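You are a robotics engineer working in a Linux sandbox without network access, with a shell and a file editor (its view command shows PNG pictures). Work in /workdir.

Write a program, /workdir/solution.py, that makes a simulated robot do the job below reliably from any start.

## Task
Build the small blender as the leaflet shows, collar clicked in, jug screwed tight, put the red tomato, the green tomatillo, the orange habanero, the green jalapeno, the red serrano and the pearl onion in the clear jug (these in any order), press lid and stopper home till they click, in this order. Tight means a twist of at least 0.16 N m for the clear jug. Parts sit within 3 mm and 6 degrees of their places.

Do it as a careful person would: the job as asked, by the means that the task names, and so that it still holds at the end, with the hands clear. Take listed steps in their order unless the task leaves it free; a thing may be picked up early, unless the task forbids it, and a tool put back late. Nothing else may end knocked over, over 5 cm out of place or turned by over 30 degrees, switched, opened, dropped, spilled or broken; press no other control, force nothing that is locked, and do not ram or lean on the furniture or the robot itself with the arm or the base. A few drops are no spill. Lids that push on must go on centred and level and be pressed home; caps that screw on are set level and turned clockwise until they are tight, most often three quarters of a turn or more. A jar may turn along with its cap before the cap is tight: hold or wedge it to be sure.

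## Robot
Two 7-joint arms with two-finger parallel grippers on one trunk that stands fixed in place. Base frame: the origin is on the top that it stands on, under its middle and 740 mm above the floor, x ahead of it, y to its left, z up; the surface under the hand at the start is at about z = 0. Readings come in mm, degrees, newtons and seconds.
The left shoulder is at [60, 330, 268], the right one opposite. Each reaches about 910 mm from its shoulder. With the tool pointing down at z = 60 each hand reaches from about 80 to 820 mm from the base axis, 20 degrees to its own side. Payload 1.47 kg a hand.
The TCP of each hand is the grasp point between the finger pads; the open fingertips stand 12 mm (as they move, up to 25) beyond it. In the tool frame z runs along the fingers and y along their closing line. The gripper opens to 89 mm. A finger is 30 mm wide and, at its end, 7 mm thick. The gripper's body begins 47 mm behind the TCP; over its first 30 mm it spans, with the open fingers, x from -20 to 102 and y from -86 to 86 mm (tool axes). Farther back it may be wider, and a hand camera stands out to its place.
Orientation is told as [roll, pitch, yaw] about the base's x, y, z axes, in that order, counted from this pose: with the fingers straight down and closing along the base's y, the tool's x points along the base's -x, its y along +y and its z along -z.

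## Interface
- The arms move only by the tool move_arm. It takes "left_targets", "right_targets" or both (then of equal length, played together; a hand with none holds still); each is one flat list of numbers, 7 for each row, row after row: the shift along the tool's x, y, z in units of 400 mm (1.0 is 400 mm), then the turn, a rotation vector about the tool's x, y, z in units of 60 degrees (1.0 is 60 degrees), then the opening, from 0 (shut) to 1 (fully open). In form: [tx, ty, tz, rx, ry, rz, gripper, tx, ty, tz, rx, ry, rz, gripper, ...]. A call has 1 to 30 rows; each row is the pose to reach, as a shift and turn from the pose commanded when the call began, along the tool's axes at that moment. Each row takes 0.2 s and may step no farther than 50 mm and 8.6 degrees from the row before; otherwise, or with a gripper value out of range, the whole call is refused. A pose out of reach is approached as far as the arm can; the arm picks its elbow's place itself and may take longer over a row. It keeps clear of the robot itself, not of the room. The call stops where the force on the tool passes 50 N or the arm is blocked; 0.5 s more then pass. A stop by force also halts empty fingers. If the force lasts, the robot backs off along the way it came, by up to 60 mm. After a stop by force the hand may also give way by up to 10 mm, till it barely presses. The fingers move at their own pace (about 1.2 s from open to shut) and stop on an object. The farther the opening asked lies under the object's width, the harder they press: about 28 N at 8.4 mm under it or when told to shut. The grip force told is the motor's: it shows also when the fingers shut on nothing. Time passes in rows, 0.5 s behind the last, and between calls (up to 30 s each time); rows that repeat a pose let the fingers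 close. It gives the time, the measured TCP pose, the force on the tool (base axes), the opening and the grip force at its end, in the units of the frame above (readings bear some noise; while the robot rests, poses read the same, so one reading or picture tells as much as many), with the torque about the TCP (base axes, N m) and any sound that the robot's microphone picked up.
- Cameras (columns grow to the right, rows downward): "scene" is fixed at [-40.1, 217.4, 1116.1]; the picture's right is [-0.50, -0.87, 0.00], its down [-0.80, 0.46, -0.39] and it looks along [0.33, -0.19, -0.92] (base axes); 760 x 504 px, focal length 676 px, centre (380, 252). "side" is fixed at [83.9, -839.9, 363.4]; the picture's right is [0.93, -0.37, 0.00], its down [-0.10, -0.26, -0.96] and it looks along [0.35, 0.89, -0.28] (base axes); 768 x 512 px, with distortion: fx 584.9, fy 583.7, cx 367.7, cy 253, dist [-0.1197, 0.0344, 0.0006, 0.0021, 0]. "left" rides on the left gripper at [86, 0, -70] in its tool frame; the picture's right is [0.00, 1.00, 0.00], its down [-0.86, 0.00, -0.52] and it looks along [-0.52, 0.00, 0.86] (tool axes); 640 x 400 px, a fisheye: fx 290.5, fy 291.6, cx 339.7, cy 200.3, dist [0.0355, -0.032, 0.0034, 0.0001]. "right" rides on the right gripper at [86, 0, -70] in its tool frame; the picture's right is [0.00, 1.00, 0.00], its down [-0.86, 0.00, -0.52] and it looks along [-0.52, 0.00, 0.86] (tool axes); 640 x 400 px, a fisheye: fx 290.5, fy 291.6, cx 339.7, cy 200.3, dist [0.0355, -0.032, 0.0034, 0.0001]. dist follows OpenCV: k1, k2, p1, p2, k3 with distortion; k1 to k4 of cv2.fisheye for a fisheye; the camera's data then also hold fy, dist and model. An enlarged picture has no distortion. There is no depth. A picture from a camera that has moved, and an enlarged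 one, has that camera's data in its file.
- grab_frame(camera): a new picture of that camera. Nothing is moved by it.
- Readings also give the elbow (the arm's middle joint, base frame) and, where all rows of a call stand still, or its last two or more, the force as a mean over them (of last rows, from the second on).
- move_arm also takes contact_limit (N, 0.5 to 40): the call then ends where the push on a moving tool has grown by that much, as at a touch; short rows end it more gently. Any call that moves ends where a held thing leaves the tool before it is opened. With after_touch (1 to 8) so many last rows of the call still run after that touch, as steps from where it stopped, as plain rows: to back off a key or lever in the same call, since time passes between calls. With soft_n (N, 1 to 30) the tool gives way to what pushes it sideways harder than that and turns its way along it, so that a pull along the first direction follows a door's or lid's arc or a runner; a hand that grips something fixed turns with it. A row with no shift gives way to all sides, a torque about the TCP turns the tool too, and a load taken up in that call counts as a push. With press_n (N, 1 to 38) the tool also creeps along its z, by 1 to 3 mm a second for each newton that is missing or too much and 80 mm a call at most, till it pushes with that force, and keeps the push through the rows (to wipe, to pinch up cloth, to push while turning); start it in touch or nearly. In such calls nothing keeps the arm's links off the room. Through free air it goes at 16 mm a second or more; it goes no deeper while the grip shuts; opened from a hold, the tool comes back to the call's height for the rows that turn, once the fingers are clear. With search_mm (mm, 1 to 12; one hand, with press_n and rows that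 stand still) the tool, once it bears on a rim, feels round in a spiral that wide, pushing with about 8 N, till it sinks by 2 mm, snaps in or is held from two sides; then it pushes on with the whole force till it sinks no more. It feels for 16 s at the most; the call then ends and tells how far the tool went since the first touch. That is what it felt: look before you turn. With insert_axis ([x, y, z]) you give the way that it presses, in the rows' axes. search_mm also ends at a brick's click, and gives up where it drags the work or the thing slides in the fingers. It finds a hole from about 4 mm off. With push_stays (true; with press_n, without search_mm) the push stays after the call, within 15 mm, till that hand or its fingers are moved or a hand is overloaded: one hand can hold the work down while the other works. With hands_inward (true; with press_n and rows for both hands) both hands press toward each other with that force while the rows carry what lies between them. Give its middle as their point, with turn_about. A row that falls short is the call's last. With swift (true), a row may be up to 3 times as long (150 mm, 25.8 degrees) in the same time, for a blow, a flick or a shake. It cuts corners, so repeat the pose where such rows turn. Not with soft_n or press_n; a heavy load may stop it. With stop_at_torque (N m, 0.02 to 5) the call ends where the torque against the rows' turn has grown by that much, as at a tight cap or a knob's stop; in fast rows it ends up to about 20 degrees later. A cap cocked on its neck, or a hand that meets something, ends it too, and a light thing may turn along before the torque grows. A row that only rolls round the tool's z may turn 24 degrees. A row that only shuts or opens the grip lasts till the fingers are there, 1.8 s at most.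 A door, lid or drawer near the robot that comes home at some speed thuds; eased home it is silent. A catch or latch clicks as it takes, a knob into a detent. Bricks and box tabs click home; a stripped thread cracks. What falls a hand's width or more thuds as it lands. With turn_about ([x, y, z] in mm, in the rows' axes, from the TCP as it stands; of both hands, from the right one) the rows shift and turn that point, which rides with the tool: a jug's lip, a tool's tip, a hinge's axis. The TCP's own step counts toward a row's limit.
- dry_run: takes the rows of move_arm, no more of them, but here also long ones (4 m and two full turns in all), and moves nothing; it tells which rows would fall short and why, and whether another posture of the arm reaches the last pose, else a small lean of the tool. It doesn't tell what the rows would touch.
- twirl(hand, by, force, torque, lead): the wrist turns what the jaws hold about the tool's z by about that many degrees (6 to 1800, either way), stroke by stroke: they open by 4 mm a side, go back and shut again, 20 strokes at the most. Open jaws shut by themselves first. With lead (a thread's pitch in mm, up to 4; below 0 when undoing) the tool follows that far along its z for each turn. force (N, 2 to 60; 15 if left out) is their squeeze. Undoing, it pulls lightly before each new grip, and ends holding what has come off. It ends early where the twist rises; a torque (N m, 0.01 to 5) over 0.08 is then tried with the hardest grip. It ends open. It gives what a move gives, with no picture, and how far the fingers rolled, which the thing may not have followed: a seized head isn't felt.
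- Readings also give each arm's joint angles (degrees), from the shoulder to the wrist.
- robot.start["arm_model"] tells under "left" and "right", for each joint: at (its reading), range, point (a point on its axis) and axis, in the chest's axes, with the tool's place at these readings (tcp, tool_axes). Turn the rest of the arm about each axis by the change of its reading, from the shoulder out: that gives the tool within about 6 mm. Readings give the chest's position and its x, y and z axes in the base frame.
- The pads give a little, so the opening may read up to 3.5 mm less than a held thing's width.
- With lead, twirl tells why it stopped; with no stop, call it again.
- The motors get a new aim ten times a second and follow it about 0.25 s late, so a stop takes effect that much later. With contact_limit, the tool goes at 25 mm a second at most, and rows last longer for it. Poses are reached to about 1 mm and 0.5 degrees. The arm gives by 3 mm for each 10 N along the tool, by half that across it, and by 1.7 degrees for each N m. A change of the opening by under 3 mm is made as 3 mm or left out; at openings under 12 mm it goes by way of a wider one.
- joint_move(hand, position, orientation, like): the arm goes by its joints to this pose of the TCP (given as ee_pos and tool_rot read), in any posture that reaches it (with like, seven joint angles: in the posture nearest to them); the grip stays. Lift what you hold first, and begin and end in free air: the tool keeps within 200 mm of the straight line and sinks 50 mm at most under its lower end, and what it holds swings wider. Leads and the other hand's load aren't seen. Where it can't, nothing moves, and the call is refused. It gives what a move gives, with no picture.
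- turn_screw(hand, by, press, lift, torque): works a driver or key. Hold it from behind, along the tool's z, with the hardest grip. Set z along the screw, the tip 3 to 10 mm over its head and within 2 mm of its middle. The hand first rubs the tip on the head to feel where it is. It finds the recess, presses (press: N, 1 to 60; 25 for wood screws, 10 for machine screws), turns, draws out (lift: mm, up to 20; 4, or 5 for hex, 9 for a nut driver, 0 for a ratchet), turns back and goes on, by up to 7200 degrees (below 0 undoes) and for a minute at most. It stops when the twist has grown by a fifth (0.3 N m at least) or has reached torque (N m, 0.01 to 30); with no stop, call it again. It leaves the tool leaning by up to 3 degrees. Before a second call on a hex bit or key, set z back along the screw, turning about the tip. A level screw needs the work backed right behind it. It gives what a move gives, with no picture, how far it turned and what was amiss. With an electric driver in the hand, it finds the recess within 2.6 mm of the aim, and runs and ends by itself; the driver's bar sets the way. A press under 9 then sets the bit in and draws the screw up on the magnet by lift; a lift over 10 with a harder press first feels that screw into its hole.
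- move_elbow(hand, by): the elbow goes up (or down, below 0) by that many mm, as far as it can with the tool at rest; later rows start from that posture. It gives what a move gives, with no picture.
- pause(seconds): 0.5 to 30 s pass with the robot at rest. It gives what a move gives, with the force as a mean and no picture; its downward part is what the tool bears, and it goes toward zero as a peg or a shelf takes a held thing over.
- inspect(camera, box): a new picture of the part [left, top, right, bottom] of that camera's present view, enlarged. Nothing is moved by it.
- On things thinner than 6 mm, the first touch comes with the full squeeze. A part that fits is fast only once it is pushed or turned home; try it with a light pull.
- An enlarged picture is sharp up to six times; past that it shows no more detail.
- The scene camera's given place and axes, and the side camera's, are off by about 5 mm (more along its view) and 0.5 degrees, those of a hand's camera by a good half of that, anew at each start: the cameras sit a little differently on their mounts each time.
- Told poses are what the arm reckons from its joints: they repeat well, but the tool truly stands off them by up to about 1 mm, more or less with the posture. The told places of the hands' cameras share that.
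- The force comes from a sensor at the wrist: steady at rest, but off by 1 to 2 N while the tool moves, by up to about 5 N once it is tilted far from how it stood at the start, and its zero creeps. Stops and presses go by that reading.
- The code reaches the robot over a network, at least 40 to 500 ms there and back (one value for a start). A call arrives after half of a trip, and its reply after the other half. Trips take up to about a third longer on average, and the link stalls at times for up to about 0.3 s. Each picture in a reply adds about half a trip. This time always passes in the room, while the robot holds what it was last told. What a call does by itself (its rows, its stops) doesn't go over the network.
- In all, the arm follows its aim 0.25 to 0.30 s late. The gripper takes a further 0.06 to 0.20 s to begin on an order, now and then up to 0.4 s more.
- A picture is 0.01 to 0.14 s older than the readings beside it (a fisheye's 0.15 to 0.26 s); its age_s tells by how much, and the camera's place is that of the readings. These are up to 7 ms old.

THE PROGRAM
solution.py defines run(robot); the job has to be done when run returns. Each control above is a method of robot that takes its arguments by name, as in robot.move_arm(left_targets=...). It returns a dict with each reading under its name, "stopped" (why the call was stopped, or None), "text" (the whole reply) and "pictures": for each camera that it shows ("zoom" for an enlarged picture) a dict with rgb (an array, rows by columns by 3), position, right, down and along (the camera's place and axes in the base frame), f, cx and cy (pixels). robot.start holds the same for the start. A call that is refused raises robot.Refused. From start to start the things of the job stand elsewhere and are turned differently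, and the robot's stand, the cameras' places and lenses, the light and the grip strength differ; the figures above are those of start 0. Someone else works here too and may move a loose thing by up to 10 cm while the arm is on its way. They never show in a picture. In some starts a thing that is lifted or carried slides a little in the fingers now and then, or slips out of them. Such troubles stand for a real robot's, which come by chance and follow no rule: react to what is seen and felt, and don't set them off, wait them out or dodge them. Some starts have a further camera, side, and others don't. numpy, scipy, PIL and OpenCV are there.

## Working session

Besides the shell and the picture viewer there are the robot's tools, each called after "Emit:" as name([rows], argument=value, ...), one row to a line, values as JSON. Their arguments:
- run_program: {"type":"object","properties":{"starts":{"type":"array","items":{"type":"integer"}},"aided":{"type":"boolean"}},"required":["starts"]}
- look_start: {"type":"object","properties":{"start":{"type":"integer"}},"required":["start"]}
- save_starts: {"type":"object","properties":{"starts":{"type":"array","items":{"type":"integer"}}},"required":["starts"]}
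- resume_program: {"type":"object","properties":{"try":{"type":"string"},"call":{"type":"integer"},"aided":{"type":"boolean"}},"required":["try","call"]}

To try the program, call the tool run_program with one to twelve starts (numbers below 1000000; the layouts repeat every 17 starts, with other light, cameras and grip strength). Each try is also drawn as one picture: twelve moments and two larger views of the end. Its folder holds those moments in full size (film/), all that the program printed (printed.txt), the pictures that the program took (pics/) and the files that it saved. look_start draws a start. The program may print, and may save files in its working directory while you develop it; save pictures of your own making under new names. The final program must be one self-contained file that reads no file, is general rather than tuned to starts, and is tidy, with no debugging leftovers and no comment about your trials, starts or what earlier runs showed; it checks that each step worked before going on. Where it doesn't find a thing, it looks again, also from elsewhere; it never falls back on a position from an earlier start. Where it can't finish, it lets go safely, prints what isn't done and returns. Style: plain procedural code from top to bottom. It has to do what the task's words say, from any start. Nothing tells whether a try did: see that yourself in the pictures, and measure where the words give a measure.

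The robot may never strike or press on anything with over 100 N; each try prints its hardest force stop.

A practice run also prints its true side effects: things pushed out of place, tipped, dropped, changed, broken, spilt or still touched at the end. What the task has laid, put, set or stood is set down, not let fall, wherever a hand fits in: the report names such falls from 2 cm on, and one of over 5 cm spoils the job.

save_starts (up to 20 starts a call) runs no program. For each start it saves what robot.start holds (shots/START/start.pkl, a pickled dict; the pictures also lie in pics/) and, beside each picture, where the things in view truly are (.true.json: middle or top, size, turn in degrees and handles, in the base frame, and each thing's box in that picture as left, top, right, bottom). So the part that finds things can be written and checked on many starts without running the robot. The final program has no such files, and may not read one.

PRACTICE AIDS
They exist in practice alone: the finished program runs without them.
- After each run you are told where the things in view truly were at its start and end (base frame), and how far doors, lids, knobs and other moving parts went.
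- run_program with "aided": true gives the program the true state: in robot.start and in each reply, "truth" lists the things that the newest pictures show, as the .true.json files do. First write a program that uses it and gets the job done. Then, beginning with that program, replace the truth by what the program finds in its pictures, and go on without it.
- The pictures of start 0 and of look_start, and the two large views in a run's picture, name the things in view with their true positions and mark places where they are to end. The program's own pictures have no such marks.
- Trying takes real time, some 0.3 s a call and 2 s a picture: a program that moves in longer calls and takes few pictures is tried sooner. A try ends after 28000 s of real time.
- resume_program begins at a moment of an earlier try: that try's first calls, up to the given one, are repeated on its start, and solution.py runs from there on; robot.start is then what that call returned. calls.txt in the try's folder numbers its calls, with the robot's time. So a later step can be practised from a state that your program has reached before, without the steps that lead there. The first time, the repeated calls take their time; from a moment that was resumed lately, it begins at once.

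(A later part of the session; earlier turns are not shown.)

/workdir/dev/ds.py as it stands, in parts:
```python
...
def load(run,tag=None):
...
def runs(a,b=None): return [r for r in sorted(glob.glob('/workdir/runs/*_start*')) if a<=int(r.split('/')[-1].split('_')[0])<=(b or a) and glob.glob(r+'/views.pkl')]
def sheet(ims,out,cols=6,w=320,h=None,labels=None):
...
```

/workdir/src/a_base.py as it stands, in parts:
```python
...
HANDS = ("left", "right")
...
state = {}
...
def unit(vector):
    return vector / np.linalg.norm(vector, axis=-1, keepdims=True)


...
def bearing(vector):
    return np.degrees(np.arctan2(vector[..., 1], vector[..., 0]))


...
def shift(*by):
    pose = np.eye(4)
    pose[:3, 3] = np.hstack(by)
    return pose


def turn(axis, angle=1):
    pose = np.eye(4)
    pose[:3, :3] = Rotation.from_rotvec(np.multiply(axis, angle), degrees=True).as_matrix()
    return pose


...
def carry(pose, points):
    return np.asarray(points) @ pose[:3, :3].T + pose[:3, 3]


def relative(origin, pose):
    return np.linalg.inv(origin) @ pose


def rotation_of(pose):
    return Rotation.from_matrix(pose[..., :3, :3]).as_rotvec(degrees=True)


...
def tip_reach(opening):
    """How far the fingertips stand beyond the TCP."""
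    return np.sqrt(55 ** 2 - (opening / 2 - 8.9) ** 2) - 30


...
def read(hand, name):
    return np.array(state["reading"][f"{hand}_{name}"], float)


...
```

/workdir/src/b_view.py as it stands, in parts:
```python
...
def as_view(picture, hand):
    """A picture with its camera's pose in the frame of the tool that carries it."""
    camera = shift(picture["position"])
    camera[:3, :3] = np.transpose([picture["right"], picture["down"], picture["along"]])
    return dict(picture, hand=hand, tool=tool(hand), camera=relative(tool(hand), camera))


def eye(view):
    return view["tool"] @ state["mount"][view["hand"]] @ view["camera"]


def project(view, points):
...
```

View /workdir/my/m1.png

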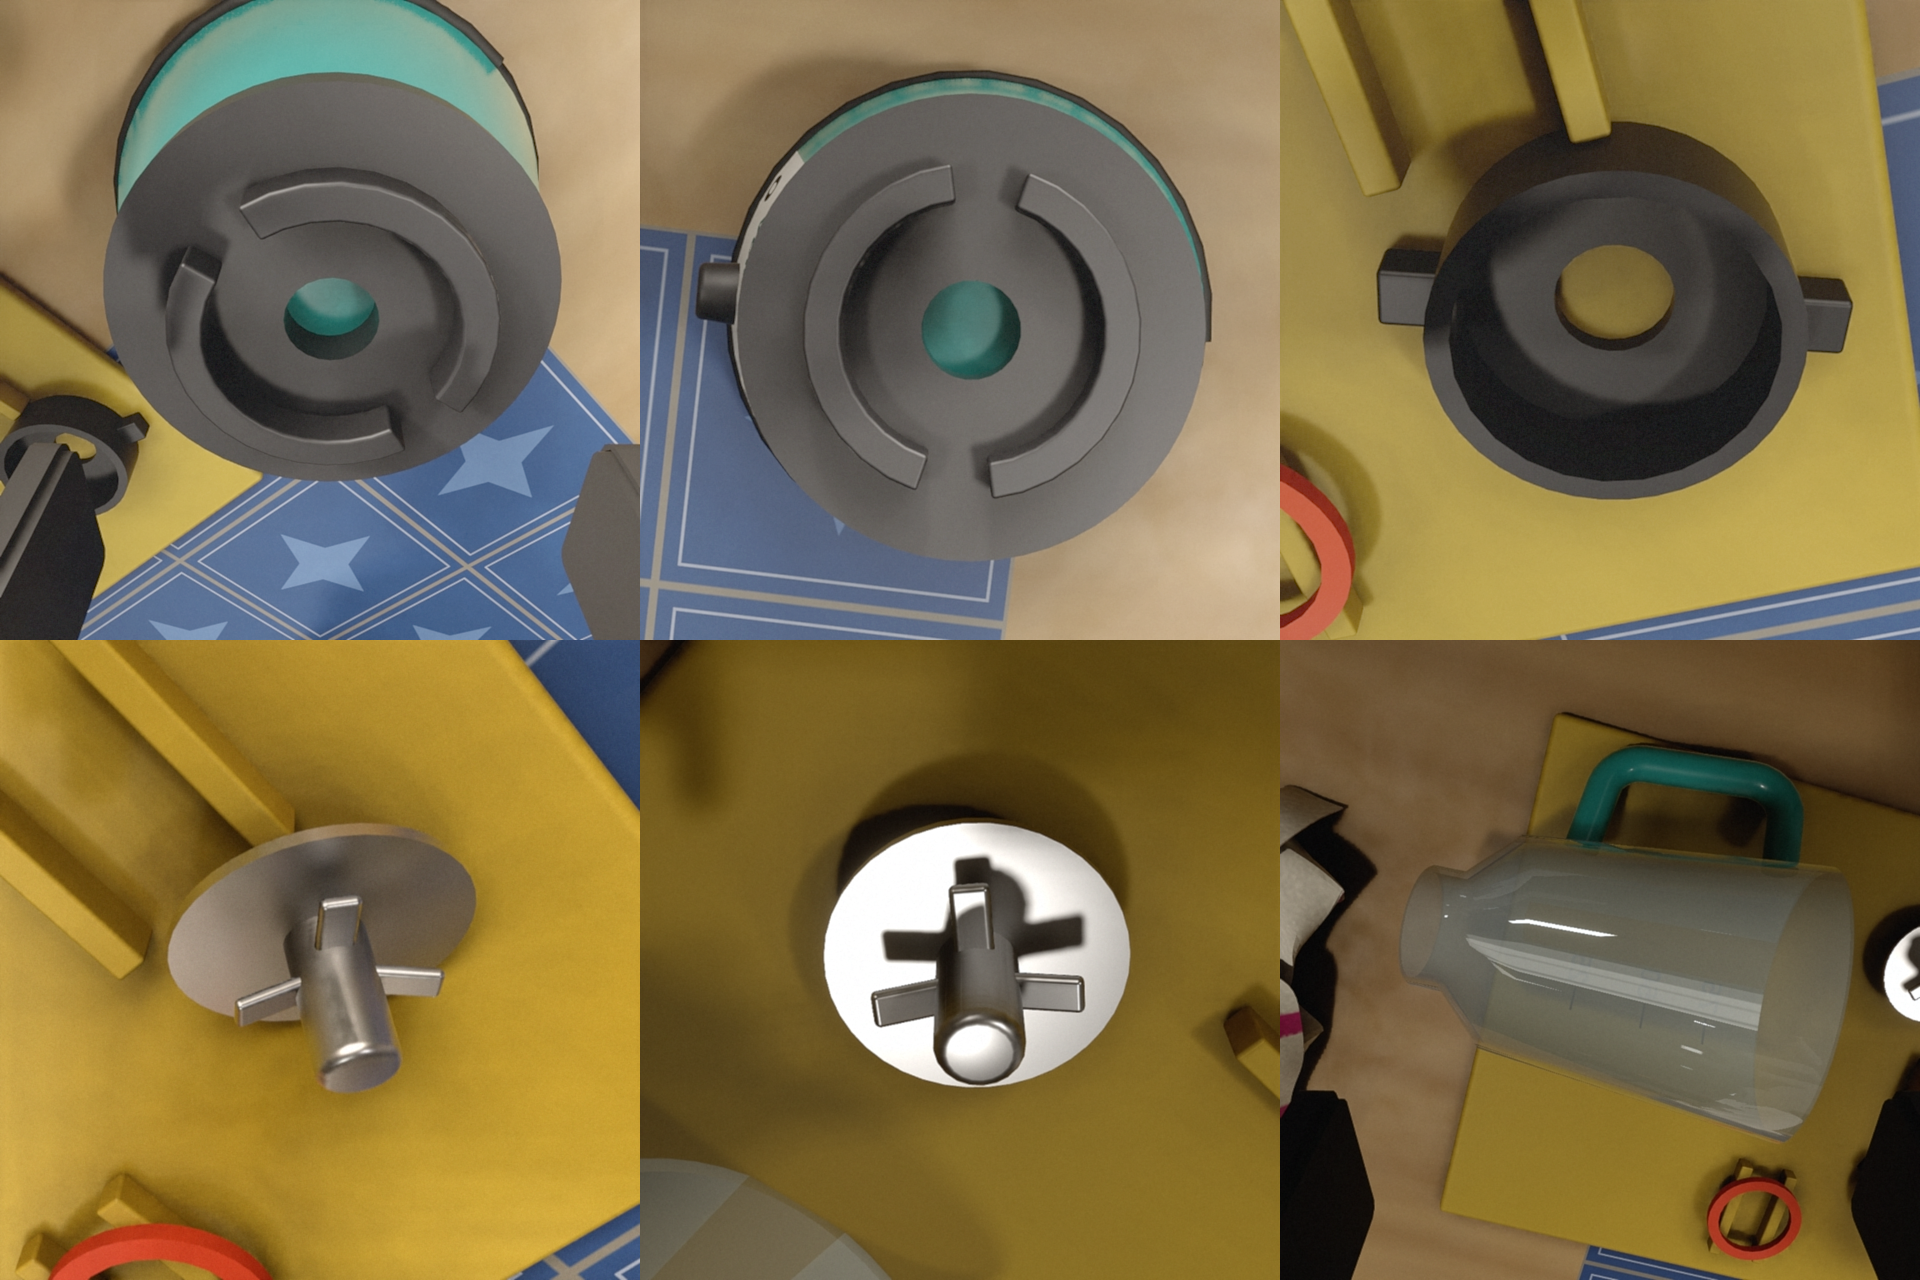

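```bash
cd /workdir && sed -i 's/return dict(picture, hand=hand, tool=tool(hand), camera=relative(tool(hand), camera))/return dict(picture, hand=hand, tool=tool(hand), camera=relative(tool(hand), camera),\n                width=float(read(hand, "grip_width")))/' src/b_view.py && cat > src/c_edges.py <<'E'


# ---------------------------------------------------------------- measuring parts by their edges

# solid: rings of material that hide what lies behind them (inner and outer radius, foot, top).
# rings: circular edges (radius, height, weight). walls: cones whose outline shows (radius and
# height at both ends, weight). lines: straight edges (both ends, weight).
MODELS = {
    "motor": dict(
        solid=[(11, 52, 80, 92), (30, 37, 92, 103)],
        rings=[(52, 92, 1), (52, 80, 1), (11, 92, 1), (11, 80, 1)]),
    "collar": dict(
        solid=[(9.5, 29, 0, 4), (24.7, 29, 0, 20)],
        rings=[(29, 20, 1), (29, 0, 0.5), (24.7, 20, 1), (9.5, 4, 1), (9.5, 0, 0.5)],
        walls=[(29, 8, 29, 20, 1)],
        lines=[((s * 30, y, 7), (s * 37.5, y, 7), 1) for s in (1, -1) for y in (4.5, -4.5)]
        + [((s * 38, -4, 7), (s * 38, 4, 7), 1) for s in (1, -1)]),
    "rotor": dict(
        solid=[(0, 24, 7, 9), (0, 6.5, 9, 37)],
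        rings=[(24, 9, 1), (24, 7, 0.5)],
        walls=[(6.5, 22, 6.5, 35, 1)]),
    "gasket": dict(
        solid=[(18.5, 24, 0, 4)],
        rings=[(24, 4, 1), (24, 0, 1), (18.5, 4, 1), (18.5, 0, 1)]),
    "lid": dict(
        solid=[(15, 57, 8, 13), (15, 23, 13, 28)],
        rings=[(57, 13, 1), (57, 8, 1), (23, 28, 1), (15, 28, 1)]),
    "stopper": dict(
        solid=[(0, 19, 9, 24)],
        rings=[(18.5, 23.5, 1), (19, 9, 1)],
        walls=[(19, 10, 19, 22, 1)]),
    "jug": dict(
        solid=[],
        rings=[(52.5, 149, 1), (24.2, 0, 1)],
        walls=[(43, 40, 52.5, 147, 1), (26, 17, 41, 36, 1), (24.2, 1, 24.2, 14, 1)]),
}


def model_edges(name, viewer):
    """Points along a part's edges as seen from a place in its frame: points, tangents, weights."""
    model = MODELS[name]
    chains, lines = [], list(model.get("lines", []))
    for radius, height, weight in model["rings"]:
        angles = np.linspace(0, 2 * np.pi, int(24 + 2 * radius), endpoint=False)
        cos, sin = np.cos(angles), np.sin(angles)
        chains.append(np.stack(np.broadcast_arrays(radius * cos, radius * sin, height, -sin, cos, 0, weight), 1))
    for r0, z0, r1, z1, weight in model.get("walls", []):
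        share = (r0 + (r1 - r0) * (viewer[2] - z0) / (z1 - z0)) / np.hypot(*viewer[:2])
        for side in (1, -1) if abs(share) < 0.9 else ():
            spin = turn(Z, bearing(viewer) + side * np.degrees(np.arccos(share)))
            lines.append((*carry(spin, [(r0, 0, z0), (r1, 0, z1)]), weight))
    for start, end, weight in lines:
        along = np.subtract(end, start)
        points = np.linspace(start, end, int(4 + np.linalg.norm(along) / 3))
        chains.append(np.hstack([points, np.tile([*unit(along), weight], (len(points), 1))]))
    table = np.vstack(chains)
    return table[:, :3], table[:, 3:6], table[:, 6]


def visible_edges(name, pose, view):
    """The part's edges, with weight zero where the part itself or the fingers hide them."""
    viewer = relative(pose, eye(view))[:3, 3]
    points, tangents, weights = model_edges(name, viewer)
    rays = points[:, None] + unit(viewer - points)[:, None] * np.geomspace(0.5, 110, 28)[:, None]
    radius, height = np.hypot(rays[..., 0], rays[..., 1]), rays[..., 2]
    hidden = np.zeros(radius.shape, bool)
    for inner, outer, foot, top in MODELS[name]["solid"]:
        hidden |= (radius > inner + 0.02) & (radius < outer - 0.02) & (height > foot + 0.02) & (height < top - 0.02)
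    x, y, z = np.moveaxis(carry(relative(view["tool"], pose), rays), -1, 0)
    out, back = abs(y) - view["width"] / 2, tip_reach(view["width"]) - z
    hidden |= (abs(x) < 16.5) & (back > -1) & (out > -0.5) & (out < 9 + 0.25 * back)
    return points, tangents, weights * ~hidden.any(1)


def sample(image, pixels):
    pixels = pixels.astype(np.float32)
    return cv2.remap(image, pixels[..., 0], pixels[..., 1], cv2.INTER_LINEAR, borderMode=cv2.BORDER_REPLICATE)


def softened(view, blur):
    if blur not in view:
        view[blur] = cv2.GaussianBlur(np.log(view["rgb"].astype(np.float32) + 14), (0, 0), blur)
    return view[blur]


def in_picture(view, pose, points, tangents):
    """Pixels of edge points, the directions across the edges, and pixels per mm there."""
    pixels = project(view, carry(pose, points))
    along = project(view, carry(pose, points + 0.1 * tangents)) - pixels
    scale = view["f"] / np.linalg.norm(carry(pose, points) - eye(view)[:3, 3], axis=1)
    inside = ((pixels > 4) & (pixels < np.array(view["rgb"].shape[1::-1]) - 5)).all(1)
    return pixels, unit(along[:, ::-1] * [1, -1] + 1e-9), scale, inside


def contrast(view, pixels, across, blur):
    """How plain an edge is at each pixel, from 0 to 1; the first axis runs along the edges."""
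    image = softened(view, blur)
    step = sample(image, pixels + across * blur) - sample(image, pixels - across * blur)
    return np.linalg.norm(ndimage.uniform_filter1d(step, 3, axis=0), axis=-1)


def match_edges(name, pose, view, reach):
    """Finds the picture's edge next to each edge point of the part, up to reach mm away."""
    points, tangents, weights = visible_edges(name, pose, view)
    pixels, across, scale, inside = in_picture(view, pose, points, tangents)
    span = max(3, int(reach * np.median(scale)))
    offsets = np.arange(-span - 1, span + 2)
    strength = contrast(view, pixels[:, None] + across[:, None] * offsets[:, None], across[:, None], 1.3)
    before, here, after = strength[:, :-2], strength[:, 1:-1], strength[:, 2:]
    appeal = (here >= before) * (here >= after) * here / (here + 0.15) * np.exp(-(offsets[1:-1] / span) ** 2)
    best = np.arange(len(points)), appeal.argmax(1)
    bend = np.maximum(2 * here[best] - before[best] - after[best], 1e-6)
    offset = offsets[1:-1][best[1]] + np.clip((after[best] - before[best]) / (2 * bend), -0.5, 0.5)
    plain = (appeal[best] > 0) * here[best] ** 2 / (here[best] ** 2 + 0.08 ** 2)
    return dict(points=points, goal=pixels + across * offset[:, None], across=across / scale[:, None],
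                weights=weights * inside, plain=plain, near=max(0.35, 1.2 / np.median(scale)))


def small_move(values):
    return shift(values[:3]) @ turn(values[3:])


def fit_edges(name, pose, views, spread, reach=3, calibrate=False):
    """Refines a part's pose, and with calibrate the camera's seat on the hand as well.

    spread is how far the pose may be off along and about the part's axes. Gives the pose and,
    for the worst view, the share of the part's edges that the picture bears out.
    """
    hand = views[0]["hand"]
    middle = shift(0, 0, MODELS[name]["rings"][0][1])
    seat = shift(views[0]["camera"][:3, 3])
    values = np.zeros(12 if calibrate else 6)
    prior = np.hstack([spread, [3, 3, 3, 0.3, 0.3, 0.3]])[:len(values)]

    def apply(values):
        if calibrate:
            state["mount"][hand] = seat @ small_move(values[6:]) @ np.linalg.inv(seat)
        return pose @ middle @ small_move(values[:6]) @ np.linalg.inv(middle)

    def misses(values):
        trial = apply(values)
        return [((project(view, carry(trial, found["points"])) - found["goal"]) * found["across"]).sum(1)
                for view, found in zip(views, matches)]

    for width in np.geomspace(reach, 0.7, 6):
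        matches = [match_edges(name, apply(values), view, width) for view in views]
        weights = np.hstack([found["weights"] * found["plain"] for found in matches])
        miss = np.hstack(misses(values))
        slopes = np.transpose([np.hstack(misses(values + 0.01 * step)) - miss for step in np.eye(len(values))]) / 0.01
        change = np.zeros(len(values))
        for tolerance in np.geomspace(width, width / 3, 5):
            trust = 2 * weights / (1 + ((miss + slopes @ change) / tolerance) ** 2) ** 2
            change = -np.linalg.solve(slopes.T * trust @ slopes + np.diag(prior ** -2.0),
                                      slopes.T * trust @ miss + values / prior ** 2)
        values = values + change
    support = [np.sum(found["weights"] * found["plain"] * (abs(miss) < found["near"])) / (found["weights"].sum() + 5)
               for found, miss in zip(matches, misses(values))]
    return apply(values), min(support)


def search_edges(name, poses, views, reach, step):
    """Of the poses, each also shifted in its own plane by up to reach, the one whose edges fit best."""
    grid = np.arange(-reach, reach + step / 2, step)
    shifts = np.stack(np.broadcast_arrays(grid[:, None], grid, 0), -1).reshape(-1, 3)
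    results = []
    for pose in poses:
        scores = 0
        for view in views:
            points, tangents, weights = visible_edges(name, pose, view)
            pixels, across, scale, inside = in_picture(view, pose, points, tangents)
            pixels = project(view, carry(pose, points[:, None] + shifts))
            strength = contrast(view, pixels, across[:, None], max(1, round(0.5 * step * np.median(scale))))
            scores = scores + (weights * inside) @ (strength / (strength + 0.2)) / (weights @ inside + 5)
        results.append((scores.max(), pose @ shift(shifts[scores.argmax()])))
    return max(results, key=lambda result: result[0])[1]
E
cat >> dev/ds.py <<'E'
def draw(v,name,pose,gamma=0.65,img=None):
    im=np.ascontiguousarray((255*(v['rgb']/255.)**gamma).astype(np.uint8)) if img is None else img
    P,T,W=visible_edges(name,pose,v)
    for p,w in zip(project(v,carry(pose,P)),W):
        if w>0 and np.all(abs(p)<3000): cv2.circle(im,(int(p[0]*8),int(p[1]*8)),10,(255,0,255),-1,cv2.LINE_AA,3)
    return im
def reset():
    for h in HANDS: state['mount'][h]=np.eye(4)
def mvals(h,v):
    seat=shift(v['camera'][:3,3]); M=np.linalg.inv(seat)@state['mount'][h]@seat
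    return np.r_[M[:3,3],rotation_of(M)]
RUN={int(r.split('start')[-1]):r for r in runs(32,34)}
E
cat > dev/t3.py <<'E'
exec(open('/workdir/dev/ds.py').read())
import time
ims=[]
for s in (0,3,6,9):
  for tag in ('cal motor','cal gasket','cal lid'):
    V=load(RUN[s],tag); n=tag[4:]
    for h in HANDS:
        W=[v for v in V if v['hand']==h]
        if len(W)<3: continue
        reset(); t=time.time(); P=W[0]['true'][n].copy()
        P1=search_edges(n,[P],W[:1],8,1)
        # per view offsets
        offs=[search_edges(n,[P],[v],8,1)[:3,3]-P[:3,3] for v in W]
        Q,q=fit_edges(n,P,W,[5,5,1,.3,.3,.01],reach=6,calibrate=True)
        print(s,n,h,Q[:3,3]-P[:3,3],round(q,2),mvals(h,W[0]),round(time.time()-t,1),np.array(offs)[:,:2].ravel())
        if s==0: ims+=[draw(W[k],n,Q) for k in (1,3)]
sheet(ims,'m1.png',4,480)
E
python3 dev/t3.py
```

```text
0 motor left [-0.05  0.27  0.87] 0.17 [-5.42  2.03  3.6  -0.03 -0.07  0.23] 0.2 [-2.54 -1.88  4.73 -1.62  1.93  3.78  5.99 -2.26  3.47 -0.98]
0 motor right [0.78 0.24 1.14] 0.17 [-6.38 -4.95  8.91  0.01  0.14  0.13] 0.2 [-0.69 -7.58  7.61  2.47  6.02  0.9   7.89 -1.64  6.28 -6.37]
0 gasket left [-0.66 -0.1   0.23] 0.87 [ 0.16  1.93 -4.46 -0.01 -0.23  0.01] 0.1 [ 1. -3.  2.  2. -3.  2.  0.  4.]
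0 lid right [0.38 0.68 0.25] 0.84 [-0.38 -4.54  0.93  0.22 -0.19  0.21] 0.2 [-5.37  0.45  1.46 -4.78  5.45  2.71  5.66 -1.41 -2.95 -4.04]
3 motor left [-0.2   0.66  1.08] 0.16 [-6.65  1.07 11.24  0.2   0.07  0.16] 0.2 [ 7.27 -0.37  3.07 -4.42  4.2   4.05  8.69 -2.1  -0.97 -0.22]
3 motor right [-0.57  0.38  0.85] 0.17 [-9.08  0.57 12.5   0.1  -0.04  0.3 ] 0.2 [ 0.15  8.24  7.57  2.77  0.15 -5.1   6.    9.59  1.72  1.42]
3 gasket left [-0.46  0.55  1.38] 0.83 [-1.41 -0.22  2.12 -0.18  0.14 -0.07] 0.1 [-0.03  1.   -0.03  1.   -1.   -0.03 -1.03  0.96 -0.03  1.  ]
3 lid right [0.61 0.76 0.26] 0.76 [-3.82 -0.3   3.93 -0.04  0.02 -0.1 ] 0.2 [-1.41 -1.41  1.41 -1.41  0.71  3.54  1.41  1.41 -0.71 -0.71]
6 motor left [ 0.76 -0.16  1.09] 0.18 [-9.38 -1.22 14.27  0.03 -0.08 -0.07] 0.2 [ 4.87  6.95  4.34 -7.36 -0.58 -8.23  9.27 -6.49  0.64  2.14]
6 motor right [ 1.06 -0.02  1.02] 0.21 [-4.08 -1.38  7.93 -0.21 -0.04 -0.05] 0.2 [ 0.69 -3.94  4.92  0.87 -1.33  1.8   3.53  8.75  2.43  3.48]
6 gasket left [-0.08 -0.27  0.26] 0.82 [-4.35 -0.9   6.75  0.15 -0.13  0.05] 0.2 [-2.05 -0.89  0.84 -3.05  2.05  0.89  0.89 -2.05  0.    0.  ]
6 lid right [-0.14  0.45  0.14] 0.8 [ 1.25 -1.7  -1.06 -0.32  0.06 -0.08] 0.2 [ 0.14  2.   -2.    0.14 -0.07 -1.   -1.    0.07 -0.93  1.07]
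9 motor left [ 0.65 -0.21  0.79] 0.2 [-6.49  2.2  11.23 -0.02 -0.27  0.03] 0.2 [-9.43 -0.33  5.56 -4.37  4.37  5.56  4.33 -2.5   8.06 -0.04]
9 motor right [-0.15  0.03  0.48] 0.16 [-5.79  1.16  9.19 -0.04  0.09  0.08] 0.2 [ 3.83 -3.37  4.23  3.33 -5.33  0.77  6.6   5.43  2.5   4.33]
9 gasket left [0.61 0.21 0.23] 0.91 [-1.72  2.38  2.14 -0.08  0.   -0.04] 0.1 [ 1.1  -2.96 -2.03  0.93 -2.03  0.93]
9 lid right [ 0.01  0.22 -0.37] 0.79 [ 0.09  0.34  0.91 -0.28 -0.05 -0.15] 0.2 [ 0.77 -0.64  0.64  0.77 -0.77  0.64 -0.89  2.05  0.52  2.17]
```

```bash
cd /workdir && cat > dev/dims.py <<'E'
exec(open('/workdir/dev/ds.py').read())
import copy
def get(n): 
    return np.array([x for r in MODELS[n]['rings'] for x in r[:2]],float)
def put(n,d):
    MODELS[n]['rings']=[(d[2*i],d[2*i+1],r[2]) for i,r in enumerate(MODELS[n]['rings'])]
def ring_points(n,counts):
    out=[]
    for (r,z,w),c in zip(MODELS[n]['rings'],counts):
        a=np.linspace(0,2*np.pi,c,endpoint=False); out.append(np.c_[r*np.cos(a),r*np.sin(a),np.full(c,z)])
    return np.vstack(out)
def solve_dims(n,sets,spread,calibrate,iters=6,reach=3,solid=None,dsig=2.0):
    """sets: dict(views,pose,mount)"""
    for it in range(iters):
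        d0=get(n); H=np.eye(len(d0))/dsig**2; g=np.zeros(len(d0)); qs=[]
        counts=[int(24+2*r[0]) for r in MODELS[n]['rings']]; N=sum(counts)
        rch=reach*(0.8/reach)**(it/(iters-1))
        for S in sets:
            V=S['views']; h=V[0]['hand']; state['mount'][h]=S.get('mount',np.eye(4)) if not calibrate else np.eye(4)
            P,q=fit_edges(n,S['pose'],V,spread,reach=S.get('reach',5),calibrate=calibrate); qs.append(q); S['fit']=P; S['q']=q; S['mfit']=state['mount'][h].copy()
            M0=state['mount'][h].copy(); seat=shift(V[0]['camera'][:3,3]); mid=shift(0,0,MODELS[n]['rings'][0][1])
            M=[match_edges(n,P,v,rch) for v in V]
            def res(x,d):
                put(n,d); pts=ring_points(n,counts); put(n,d0)
                state['mount'][h]=M0@seat@small_move(x[6:])@np.linalg.inv(seat); Q=P@mid@small_move(x[:6])@np.linalg.inv(mid)
                return np.hstack([((project(v,carry(Q,np.vstack([pts,m['points'][N:]])))-m['goal'])*m['across']).sum(1) for v,m in zip(V,M)])
            x0=np.zeros(12); r0=res(x0,d0); w=np.hstack([m['weights']*m['plain'] for m in M])*2/(1+(r0/(rch/2))**2)**2
            Jx=np.array([res(x0+e*.01,d0)-r0 for e in np.eye(12)]).T/.01; Jd=np.array([res(x0,d0+e*.01)-r0 for e in np.eye(len(d0))]).T/.01
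            pr=np.r_[spread,np.array([3,3,3,.3,.3,.3])*(1 if calibrate else 1e-3)]
            xc=np.r_[(mid@np.eye(4))[:0,0],relative(S['pose']@mid,P@mid)[:3,3],rotation_of(relative(S['pose'],P)),mvals_of(M0,seat) if calibrate else np.zeros(6)]
            A=Jx.T*w@Jx+np.diag(pr**-2.); B=Jx.T*w@Jd; gx=Jx.T*w@r0+xc/pr**2
            H+=Jd.T*w@Jd-B.T@np.linalg.solve(A,B); g+=Jd.T*w@r0-B.T@np.linalg.solve(A,gx)
        d=d0-np.linalg.solve(H,g); put(n,d)
        if solid: MODELS[n]['solid']=solid(d)
        print(n,it,d,'q',np.percentile(qs,[0,50]),'sd',np.sqrt(np.diag(np.linalg.inv(H))).max().round(2))
def mvals_of(M,seat):
    M=np.linalg.inv(seat)@M@seat; return np.r_[M[:3,3],rotation_of(M)]
def calsets(n,starts=range(17)):
    out=[]
    for s in starts:
        V=load(RUN[s],'cal '+n)
        for h in HANDS:
            W=[v for v in V if v['hand']==h]
            if len(W)>=4 and np.allclose(W[0]['true'][n],W[-1]['true'][n],atol=1.1): out.append(dict(views=W,pose=W[0]['true'][n],s=s,h=h,reach=6))
    return out
E
cat > dev/t4.py <<'E'
exec(open('/workdir/dev/dims.py').read())
G=calsets('gasket'); solve_dims('gasket',G,[5,5,.5,.3,.3,.01],True,4,1.5,lambda d:[(max(d[4],d[6]),min(d[0],d[2]),d[3],d[1])])
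L=calsets('lid'); solve_dims('lid',L,[5,5,.5,.3,.3,.01],True,5,2,lambda d:[(15,min(d[0],d[2]),d[3],d[1]),(d[6],d[4],13,d[5])])
mo={(S['s'],S['h']):S['mfit'] for S in G+L}
MODELS['motor']['rings']=[(54,92,1),(54,80,1),(11.5,92,1),(11.5,80,1)]; MODELS['motor']['solid']=[(11.5,54,80,92),(30,37,92,103)]
M=calsets('motor',range(0,15,2)); solve_dims('motor',M,[5,5,.5,.3,.3,.01],True,7,3,lambda d:[(max(d[4],d[6]),min(d[0],d[2]),max(d[3],d[7]),min(d[1],d[5])),(30,37,92,103)])
for S in M:
    seat=shift(S['views'][0]['camera'][:3,3]); k=(S['s'],S['h'])
    print(k,round(S['q'],2),S['fit'][:3,3]-S['pose'][:3,3],mvals_of(S['mfit'],seat),mvals_of(mo[k],seat) if k in mo else '')
E
python3 dev/t4.py
```

```text
gasket 0 [24.05  4.63 24.    0.57 18.65  4.69 18.78  0.53] q [0.82 0.83] sd 0.52
gasket 1 [24.05  4.78 24.01  0.7  18.67  4.83 18.88  0.52] q [0.89 0.89] sd 0.52
gasket 2 [24.05  4.82 24.02  0.76 18.67  4.86 18.92  0.49] q [0.89 0.9 ] sd 0.52
gasket 3 [24.05  4.83 24.04  0.8  18.68  4.87 18.93  0.49] q [0.89 0.9 ] sd 0.53
lid 0 [57.02 12.89 56.84  9.07 23.   28.04 14.96 28.11] q [0.76 0.81] sd 0.54
lid 1 [57.02 12.89 56.87  9.88 23.   28.05 14.96 28.12] q [0.77 0.83] sd 0.54
lid 2 [57.03 12.9  56.91 10.43 23.   28.05 14.97 28.13] q [0.78 0.81] sd 0.56
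lid 3 [57.03 12.91 56.94 10.96 23.01 28.05 14.97 28.12] q [0.77 0.82] sd 0.58
lid 4 [57.03 12.92 56.98 11.52 23.01 28.05 14.97 28.12] q [0.76 0.82] sd 0.59
motor 0 [56.   91.92 55.81 79.53 11.83 92.   12.22 79.55] q [0.22 0.28] sd 0.34
motor 1 [56.15 91.91 55.96 79.44 11.86 91.95 12.36 79.37] q [0.48 0.82] sd 0.34
motor 2 [56.14 91.94 55.97 79.48 11.86 91.95 12.37 79.35] q [0.45 0.8 ] sd 0.34
motor 3 [56.11 91.97 55.97 79.55 11.86 91.97 12.36 79.39] q [0.45 0.8 ] sd 0.34
motor 4 [56.08 92.   55.95 79.61 11.86 91.99 12.31 79.48] q [0.45 0.8 ] sd 0.34
motor 5 [56.07 92.03 55.95 79.68 11.85 92.   12.27 79.57] q [0.46 0.81] sd 0.35
motor 6 [56.06 92.05 55.94 79.73 11.85 92.02 12.22 79.67] q [0.47 0.82] sd 0.36
(0, 'left') 0.83 [-0.16  0.27  0.28] [ 0.24  1.08 -5.74 -0.28 -0.12 -0.05] [ 0.13  2.04 -6.08  0.01 -0.06  0.04]
(0, 'right') 0.83 [1.01 0.42 0.46] [-0.21 -5.15  0.17  0.13 -0.08  0.06] [-0.36 -4.56  0.96  0.21 -0.2   0.21]
(2, 'left') 0.84 [ 0.56 -0.01 -0.78] [-1.21  1.5  -0.42  0.11 -0.14 -0.18] 
(2, 'right') 0.83 [ 0.88  0.3  -0.45] [-2.65  0.99  2.21  0.27 -0.24 -0.06] 
(4, 'left') 0.47 [-0.18 -0.68 -0.47] [-0.16 -2.89  6.17 -0.01 -0.11 -0.23] 
(4, 'right') 0.65 [ 0.77  0.22 -0.45] [-2.37 -2.4   5.71 -0.03 -0.04 -0.16] 
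(6, 'left') 0.78 [ 0.59 -0.19  0.4 ] [-4.32 -1.15  5.61  0.08 -0.01  0.07] [-4.19 -0.81  5.41  0.19 -0.    0.07]
(6, 'right') 0.84 [1.22 0.07 0.17] [ 1.41 -1.69 -1.11 -0.21  0.05 -0.22] [ 1.19 -1.72 -1.11 -0.33  0.09 -0.07]
(8, 'left') 0.82 [ 0.78 -0.66  0.48] [ 3.91  1.72  1.91 -0.28 -0.25 -0.19] 
(8, 'right') 0.83 [ 0.81 -0.25  0.39] [-2.76  1.33 -0.26 -0.35  0.01 -0.09] 
(10, 'left') 0.81 [-0.35  0.1   0.42] [ 2.68 -2.62  1.4   0.1   0.01  0.27] 
(10, 'right') 0.83 [-0.58  0.09 -0.11] [-1.76  2.88 -1.76  0.13 -0.04 -0.03] 
(12, 'left') 0.78 [-0.23  0.    0.27] [ 3.63  4.21 -2.15 -0.05  0.1  -0.04] 
(12, 'right') 0.79 [-0.23  0.05 -0.5 ] [ 1.44  2.1   3.31  0.08 -0.09 -0.03] [ 1.47  2.56  3.53  0.23 -0.18  0.11]
(14, 'left') 0.81 [ 1.49  0.35 -0.16] [-0.39  1.11  0.58 -0.27  0.03 -0.02] 
(14, 'right') 0.78 [ 0.2  -0.11  0.29] [ 1.13  1.14 -2.54  0.14 -0.02  0.18] 
```

```bash
cd /workdir && python3 - <<'E'
s=open('src/c_edges.py').read()
s=s.replace('''        solid=[(11, 52, 80, 92), (30, 37, 92, 103)],
        rings=[(52, 92, 1), (52, 80, 1), (11, 92, 1), (11, 80, 1)]),''','''        solid=[(12, 56, 80, 92), (30, 37, 92, 103)],
        rings=[(56, 92, 1), (56, 80, 1), (12, 92, 1), (12, 80, 1)]),''')
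s=s.replace('''        solid=[(18.5, 24, 0, 4)],
        rings=[(24, 4, 1), (24, 0, 1), (18.5, 4, 1), (18.5, 0, 1)]),''','''        solid=[(18.7, 24, 0, 4)],
        rings=[(24, 4, 1), (24, 0, 1), (18.7, 4, 1), (18.7, 0, 1)]),''')
s=s.replace('''        solid=[(15, 57, 8, 13), (15, 23, 13, 28)],
        rings=[(57, 13, 1), (57, 8, 1), (23, 28, 1), (15, 28, 1)]),''','''        solid=[(15, 57, 10, 13), (15, 23, 13, 28)],
        rings=[(57, 13, 1), (23, 28, 1), (15, 28, 1)]),''')
a=s.index('def fit_edges'); b=s.index('def search_edges')
s=s[:a]+'''def fit_edges(name, pose, views, spread, reach=2.5):
    """Refines a part's pose, which may be off by spread along and about the part's axes.

    Gives the pose and the share of the part's edges that the pictures bear out.
    """
    middle = shift(0, 0, MODELS[name]["rings"][0][1])
    values, firmness = np.zeros(6), np.array(spread, float) ** -2

    def moved(values):
        return pose @ middle @ small_move(values) @ np.linalg.inv(middle)

    def misses(values):
        return np.hstack([((project(view, carry(moved(values), found["points"])) - found["goal"]) * found["across"]).sum(1)
                          for view, found in zip(views, matches)])

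    for width in np.geomspace(reach, reach / 4, 7):
        matches = [match_edges(name, moved(values), view, width) for view in views]
        weights, plain, near = (np.hstack([found[key] for found in matches]) for key in ("weights", "plain", "near"))
        miss = misses(values)
        slopes = np.transpose([misses(values + 0.01 * step) - miss for step in np.eye(6)]) / 0.01
        change = np.zeros(6)
        for tolerance in np.geomspace(width, width / 3, 5):
            trust = 2 * weights * plain / (1 + ((miss + slopes @ change) / tolerance) ** 2) ** 2
            change = -np.linalg.solve(slopes.T * trust @ slopes + np.diag(firmness),
                                      slopes.T * trust @ miss + values * firmness)
        values = values + change
    return moved(values), np.sum(weights * plain * (abs(misses(values)) < near)) / (weights.sum() + 5)


'''+s[b:]
s=s.replace('near=max(0.35, 1.2 / np.median(scale)))','near=np.maximum(0.35, 1.2 / scale))')
s+='''

def solve_mount(views, poses):
    """Sets the camera's seat so that the motor, as measured in each view, stands in one place.

    Gives how far the measurements then lie apart.
    """
    hand, seat = views[0]["hand"], shift(views[0]["camera"][:3, 3])
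    seen = [carry(relative(eye(view), pose), 92 * Z) for view, pose in zip(views, poses)]

    def misses(values):
        state["mount"][hand] = seat @ small_move(values) @ np.linalg.inv(seat)
        places = np.array([carry(eye(view), point) for view, point in zip(views, seen)])
        return (places - [*places[:, :2].mean(0), 92]) * [1, 1, 0.4]

    values = optimize.least_squares(
        lambda values: np.hstack([misses(values).ravel() / 0.3, values / [3, 3, 4, 0.2, 0.2, 0.2]]), np.zeros(6)).x
    return abs(misses(values)).max()
'''
open('src/c_edges.py','w').write(s)
E
cat > dev/t5.py <<'E'
exec(open('/workdir/dev/ds.py').read())
MO={}
for s in range(17):
    V=load(RUN[s],'(cal|look) motor')
    for h in HANDS:
        reset(); W=[v for v in V if v['hand']==h]; Ps=[];qs=[]
        for v in W:
            P=search_edges('motor',[shift(0,0,z)@v['true']['motor'] for z in (-6,-3,0,3,6)],[v],12,1.5); P,q=fit_edges('motor',P,[v],[3,3,3,.3,.3,.01]); Ps.append(P); qs.append(q)
        k=[i for i,v in enumerate(W) if np.allclose(v['true']['motor'],W[-1]['true']['motor'],atol=1.1)]
        W=[W[i] for i in k]; Ps=[Ps[i] for i in k]
        k3=[i for i,v in enumerate(W) if v['tag']=='cal motor'][:3]
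        seat=carry(relative(W[0]['tool'],W[0]['tool']),[0,0,25])
        r3=solve_mount([W[i] for i in k3],[Ps[i] for i in k3]); e3=carry(state['mount'][h],[0,0,25]); reset()
        r=solve_mount(W,Ps); MO[s,h]=state['mount'][h].copy(); e=carry(state['mount'][h],[0,0,25])
        print(s,h,'q',np.array(qs).round(1),'res',round(r,2),round(r3,2),mvals(h,W[0]).round(1),'d3',e3-e)
pickle.dump(MO,open('/workdir/my/mounts.pkl','wb'))
E
python3 dev/t5.py
```

```text
0 left q [0.8 0.9 0.9 0.9 0.8 0.9] res 0.23 0.09 [-0.1  1.3 -5.7 -0.2 -0.  -0.1] d3 [0.06 0.11 0.25]
0 right q [0.9 0.9 0.8 0.9 0.8] res 0.21 0.19 [-0.3 -5.3  0.7  0.1 -0.1  0.1] d3 [0.01 0.01 0.15]
1 left q [0.9 0.9 0.9 0.8 0.9] res 0.24 0.23 [ 0.7  1.   3.8 -0.   0.  -0. ] d3 [ 0.   -0.02  0.03]
1 right q [0.9 0.9 0.9 0.9 0.5 0.9] res 2.5 0.18 [-1.1  1.3 -1.6  0.3 -0.1  0.3] d3 [ 0.23  0.09 -0.53]
2 left q [0.9 0.9 0.9 0.8 0.9] res 0.24 0.11 [-1.5  1.4 -1.1 -0.  -0.  -0. ] d3 [-0.05 -0.03 -0.22]
2 right q [0.8 0.9 0.9 0.9 0.8 0.8] res 0.24 0.12 [-2.7  0.7  1.8  0.1 -0.2  0. ] d3 [-0.14 -0.05 -0.03]
3 left q [0.9 0.9 0.9 0.9 0.8] res 0.23 0.1 [-1.3  0.3  2.9 -0.   0.1 -0. ] d3 [0.08 0.02 0.13]
3 right q [0.8 0.9 0.9 0.9 0.8 0.9] res 0.21 0.04 [-3.7 -0.1  4.1 -0.  -0.1 -0. ] d3 [0.   0.08 0.05]
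4 left q [0.8 0.9 0.9 0.9 0.8 0.9] res 0.36 0.06 [-0.4 -2.6  5.6 -0.   0.  -0. ] d3 [-0.08 -0.08 -0.08]
4 right q [0.9 0.9 0.9 0.8 0.8] res 0.29 0.09 [-2.5 -2.2  5.5 -0.  -0.  -0. ] d3 [-0.03 -0.08 -0.26]
5 left q [0.9 0.9 0.9 0.8 0.9] res 0.17 0.13 [ 0.1  0.9  0.7 -0.  -0.1 -0. ] d3 [-0.02  0.01  0.11]
5 right q [0.9 0.9 0.8 0.9 0.9 0.9] res 0.19 0.08 [-0.8 -1.8 -3.9  0.  -0.2 -0. ] d3 [-0.12  0.    0.2 ]
6 left q [0.9 0.9 0.9 0.8 0.8] res 0.2 0.17 [-4.3 -1.3  6.2  0.  -0.1  0. ] d3 [0.04 0.03 0.08]
6 right q [0.9 0.9 0.9 0.9 0.5 0.9] res 2.88 0.11 [ 1.6 -1.6  0.1 -0.3 -0.2 -0.1] d3 [ 0.29  0.15 -0.45]
7 left q [0.9 0.9 0.9 0.8 0.9] res 0.16 0.07 [ 0.1 -0.7 -0.5 -0.  -0.1 -0. ] d3 [-0.03  0.01  0.13]
7 right q [0.8 0.9 0.9 0.8 0.8 0.9] res 0.31 0.06 [ 2.6  0.9 -4.   0.   0.2  0. ] d3 [0.01 0.02 0.13]
8 left q [0.9 0.9 0.9 0.8 0.9] res 0.27 0.08 [ 3.5  2.2  2.1 -0.2 -0.2 -0.1] d3 [0.01 0.02 0.18]
8 right q [0.9 0.9 0.9 0.9 0.9 0.9] res 0.25 0.1 [-2.6  1.6  0.3 -0.3 -0.1 -0.2] d3 [0.02 0.1  0.19]
9 left q [0.9 0.9 0.9 0.8 0.9] res 0.19 0.13 [-1.4  2.   2.4 -0.1 -0.1 -0.1] d3 [-0.    0.02  0.06]
9 right q [0.8 0.9 0.9 0.9 0.9 0.9] res 0.27 0.03 [-0.1  0.7  0.  -0.2  0.1 -0.1] d3 [0.04 0.12 0.18]
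10 left q [0.9 0.9 0.9 0.5 0.9] res 2.66 0.06 [ 3.7 -3.5  3.6 -0.  -0.7 -0. ] d3 [ 0.07  0.14 -0.58]
10 right q [0.8 0.9 0.9 0.8 0.8 0.9] res 0.19 0.12 [-1.7  2.8 -1.6  0.1 -0.1  0. ] d3 [-0.08 -0.07  0.07]
11 left q [0.8 0.9 0.9 0.8 0.8] res 0.13 0.09 [-1.8 -0.7  1.  -0.  -0.1 -0. ] d3 [-0.01  0.01  0.11]
11 right q [0.9 0.9 0.9 0.9 0.8 0.9] res 0.28 0.09 [-3.6  0.3  4.2 -0.1 -0.2 -0.1] d3 [-0.12  0.05  0.11]
12 left q [0.8 0.9 0.8 0.9 0.8 0.9] res 0.19 0.12 [ 3.8  4.4 -1.5 -0.  -0.   0. ] d3 [-0.02 -0.09  0.05]
12 right q [0.9 0.9 0.9 0.8 0.8] res 0.19 0.12 [ 1.3  2.   2.9  0.  -0.   0. ] d3 [-0.05 -0.03 -0.2 ]
13 left q [0.8 0.9 0.9 0.9 0.8 0.9] res 0.32 0.16 [ 2.3  1.5 -4.4 -0.1 -0.1 -0.1] d3 [-0.01  0.02  0.28]
13 right q [0.9 0.9 0.9 0.8 0.8] res 0.33 0.08 [ 2.8 -0.8 -2.7 -0.2  0.  -0.1] d3 [0.01 0.05 0.06]
14 left q [0.9 0.9 0.9 0.9 0.8 0.9] res 0.19 0.09 [-0.3  1.1  0.6 -0.2 -0.  -0.2] d3 [-0.02  0.09 -0.02]
14 right q [0.9 0.9 0.9 0.8 0.8] res 0.22 0.1 [ 1.1  0.8 -2.1  0.1 -0.1  0. ] d3 [ 0.01 -0.    0.09]
15 left q [0.9 0.9 0.9 0.9 0.9 0.9] res 0.13 0.16 [ 3.1  3.4 -2.  -0.1 -0.1 -0. ] d3 [-0.02  0.03  0.1 ]
15 right q [0.8 0.8 0.9 0.9 0.8] res 0.28 0.06 [ 1.7  0.8  2.1 -0.2  0.2 -0.1] d3 [ 0.07 -0.01 -0.23]
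16 left q [0.9 0.9 0.9 0.8 0.9] res 0.32 0.07 [ 0.1 -0.4 -0.6  0.1  0.1  0. ] d3 [-0.03 -0.1  -0.02]
16 right q [0.9 0.9 0.8 0.9 0.9 0.8] res 0.22 0.16 [-0.4 -1.8 -0.8  0.2 -0.2  0.1] d3 [-0.14 -0.03  0.09]
```

```bash
cd /workdir && cat >> dev/ds.py <<'E'
import os
MO=pickle.load(open('/workdir/my/mounts.pkl','rb')) if os.path.exists('/workdir/my/mounts.pkl') else {}
def use(v):
    state['mount'][v['hand']]=v['mount'] if not np.allclose(v['mount'],np.eye(4)) else MO.get((v['start'],v['hand']),np.eye(4)); return v
E
cat > dev/t6.py <<'E'
exec(open('/workdir/dev/dims.py').read())
def sets(n):
    out=[]
    for s in range(17):
        if s in (1,6,10): continue
        V=load(RUN[s],'(look|hover) '+n); use(V[0])
        if V[0]['raw'][n]['tilt']>3: continue
        out.append(dict(views=V,pose=V[-1]['true'][n],s=s,mount=state['mount'][V[0]['hand']],reach=2.5))
    return out
ims=[]
for n,solid in (('collar',lambda d:[(d[6],d[0],d[9],d[7]),(d[4],d[0],0,d[1])]),('rotor',lambda d:[(0,d[0],d[3],d[1]),(0,6.5,9,37)]),('stopper',lambda d:[(0,d[2],d[3],d[1])])):
    S=sets(n); solve_dims(n,S,[2,2,.5,1,1,2 if n=='collar' else .01],False,5,2,solid)
    for x in S[:4]:
        state['mount'][x['views'][0]['hand']]=x['mount']; ims.append(draw(x['views'][-1],n,x['fit'])[100:540,100:540])
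    print([(round(x['q'],2)) for x in S]); print(np.array([x['fit'][:3,3]-x['pose'][:3,3] for x in S]).T)
sheet(ims,'m1.png',4,440)
E
python3 dev/t6.py
```

```text
Traceback (most recent call last):
  File "/workdir/dev/t6.py", line 12, in <module>
    S=sets(n); solve_dims(n,S,[2,2,.5,1,1,2 if n=='collar' else .01],False,5,2,solid)
               ~~~~~~~~~~^^^^^^^^^^^^^^^^^^^^^^^^^^^^^^^^^^^^^^^^^^^^^^^^^^^^^^^^^^^^
  File "<string>", line 20, in solve_dims
TypeError: fit_edges() got an unexpected keyword argument 'calibrate'
```

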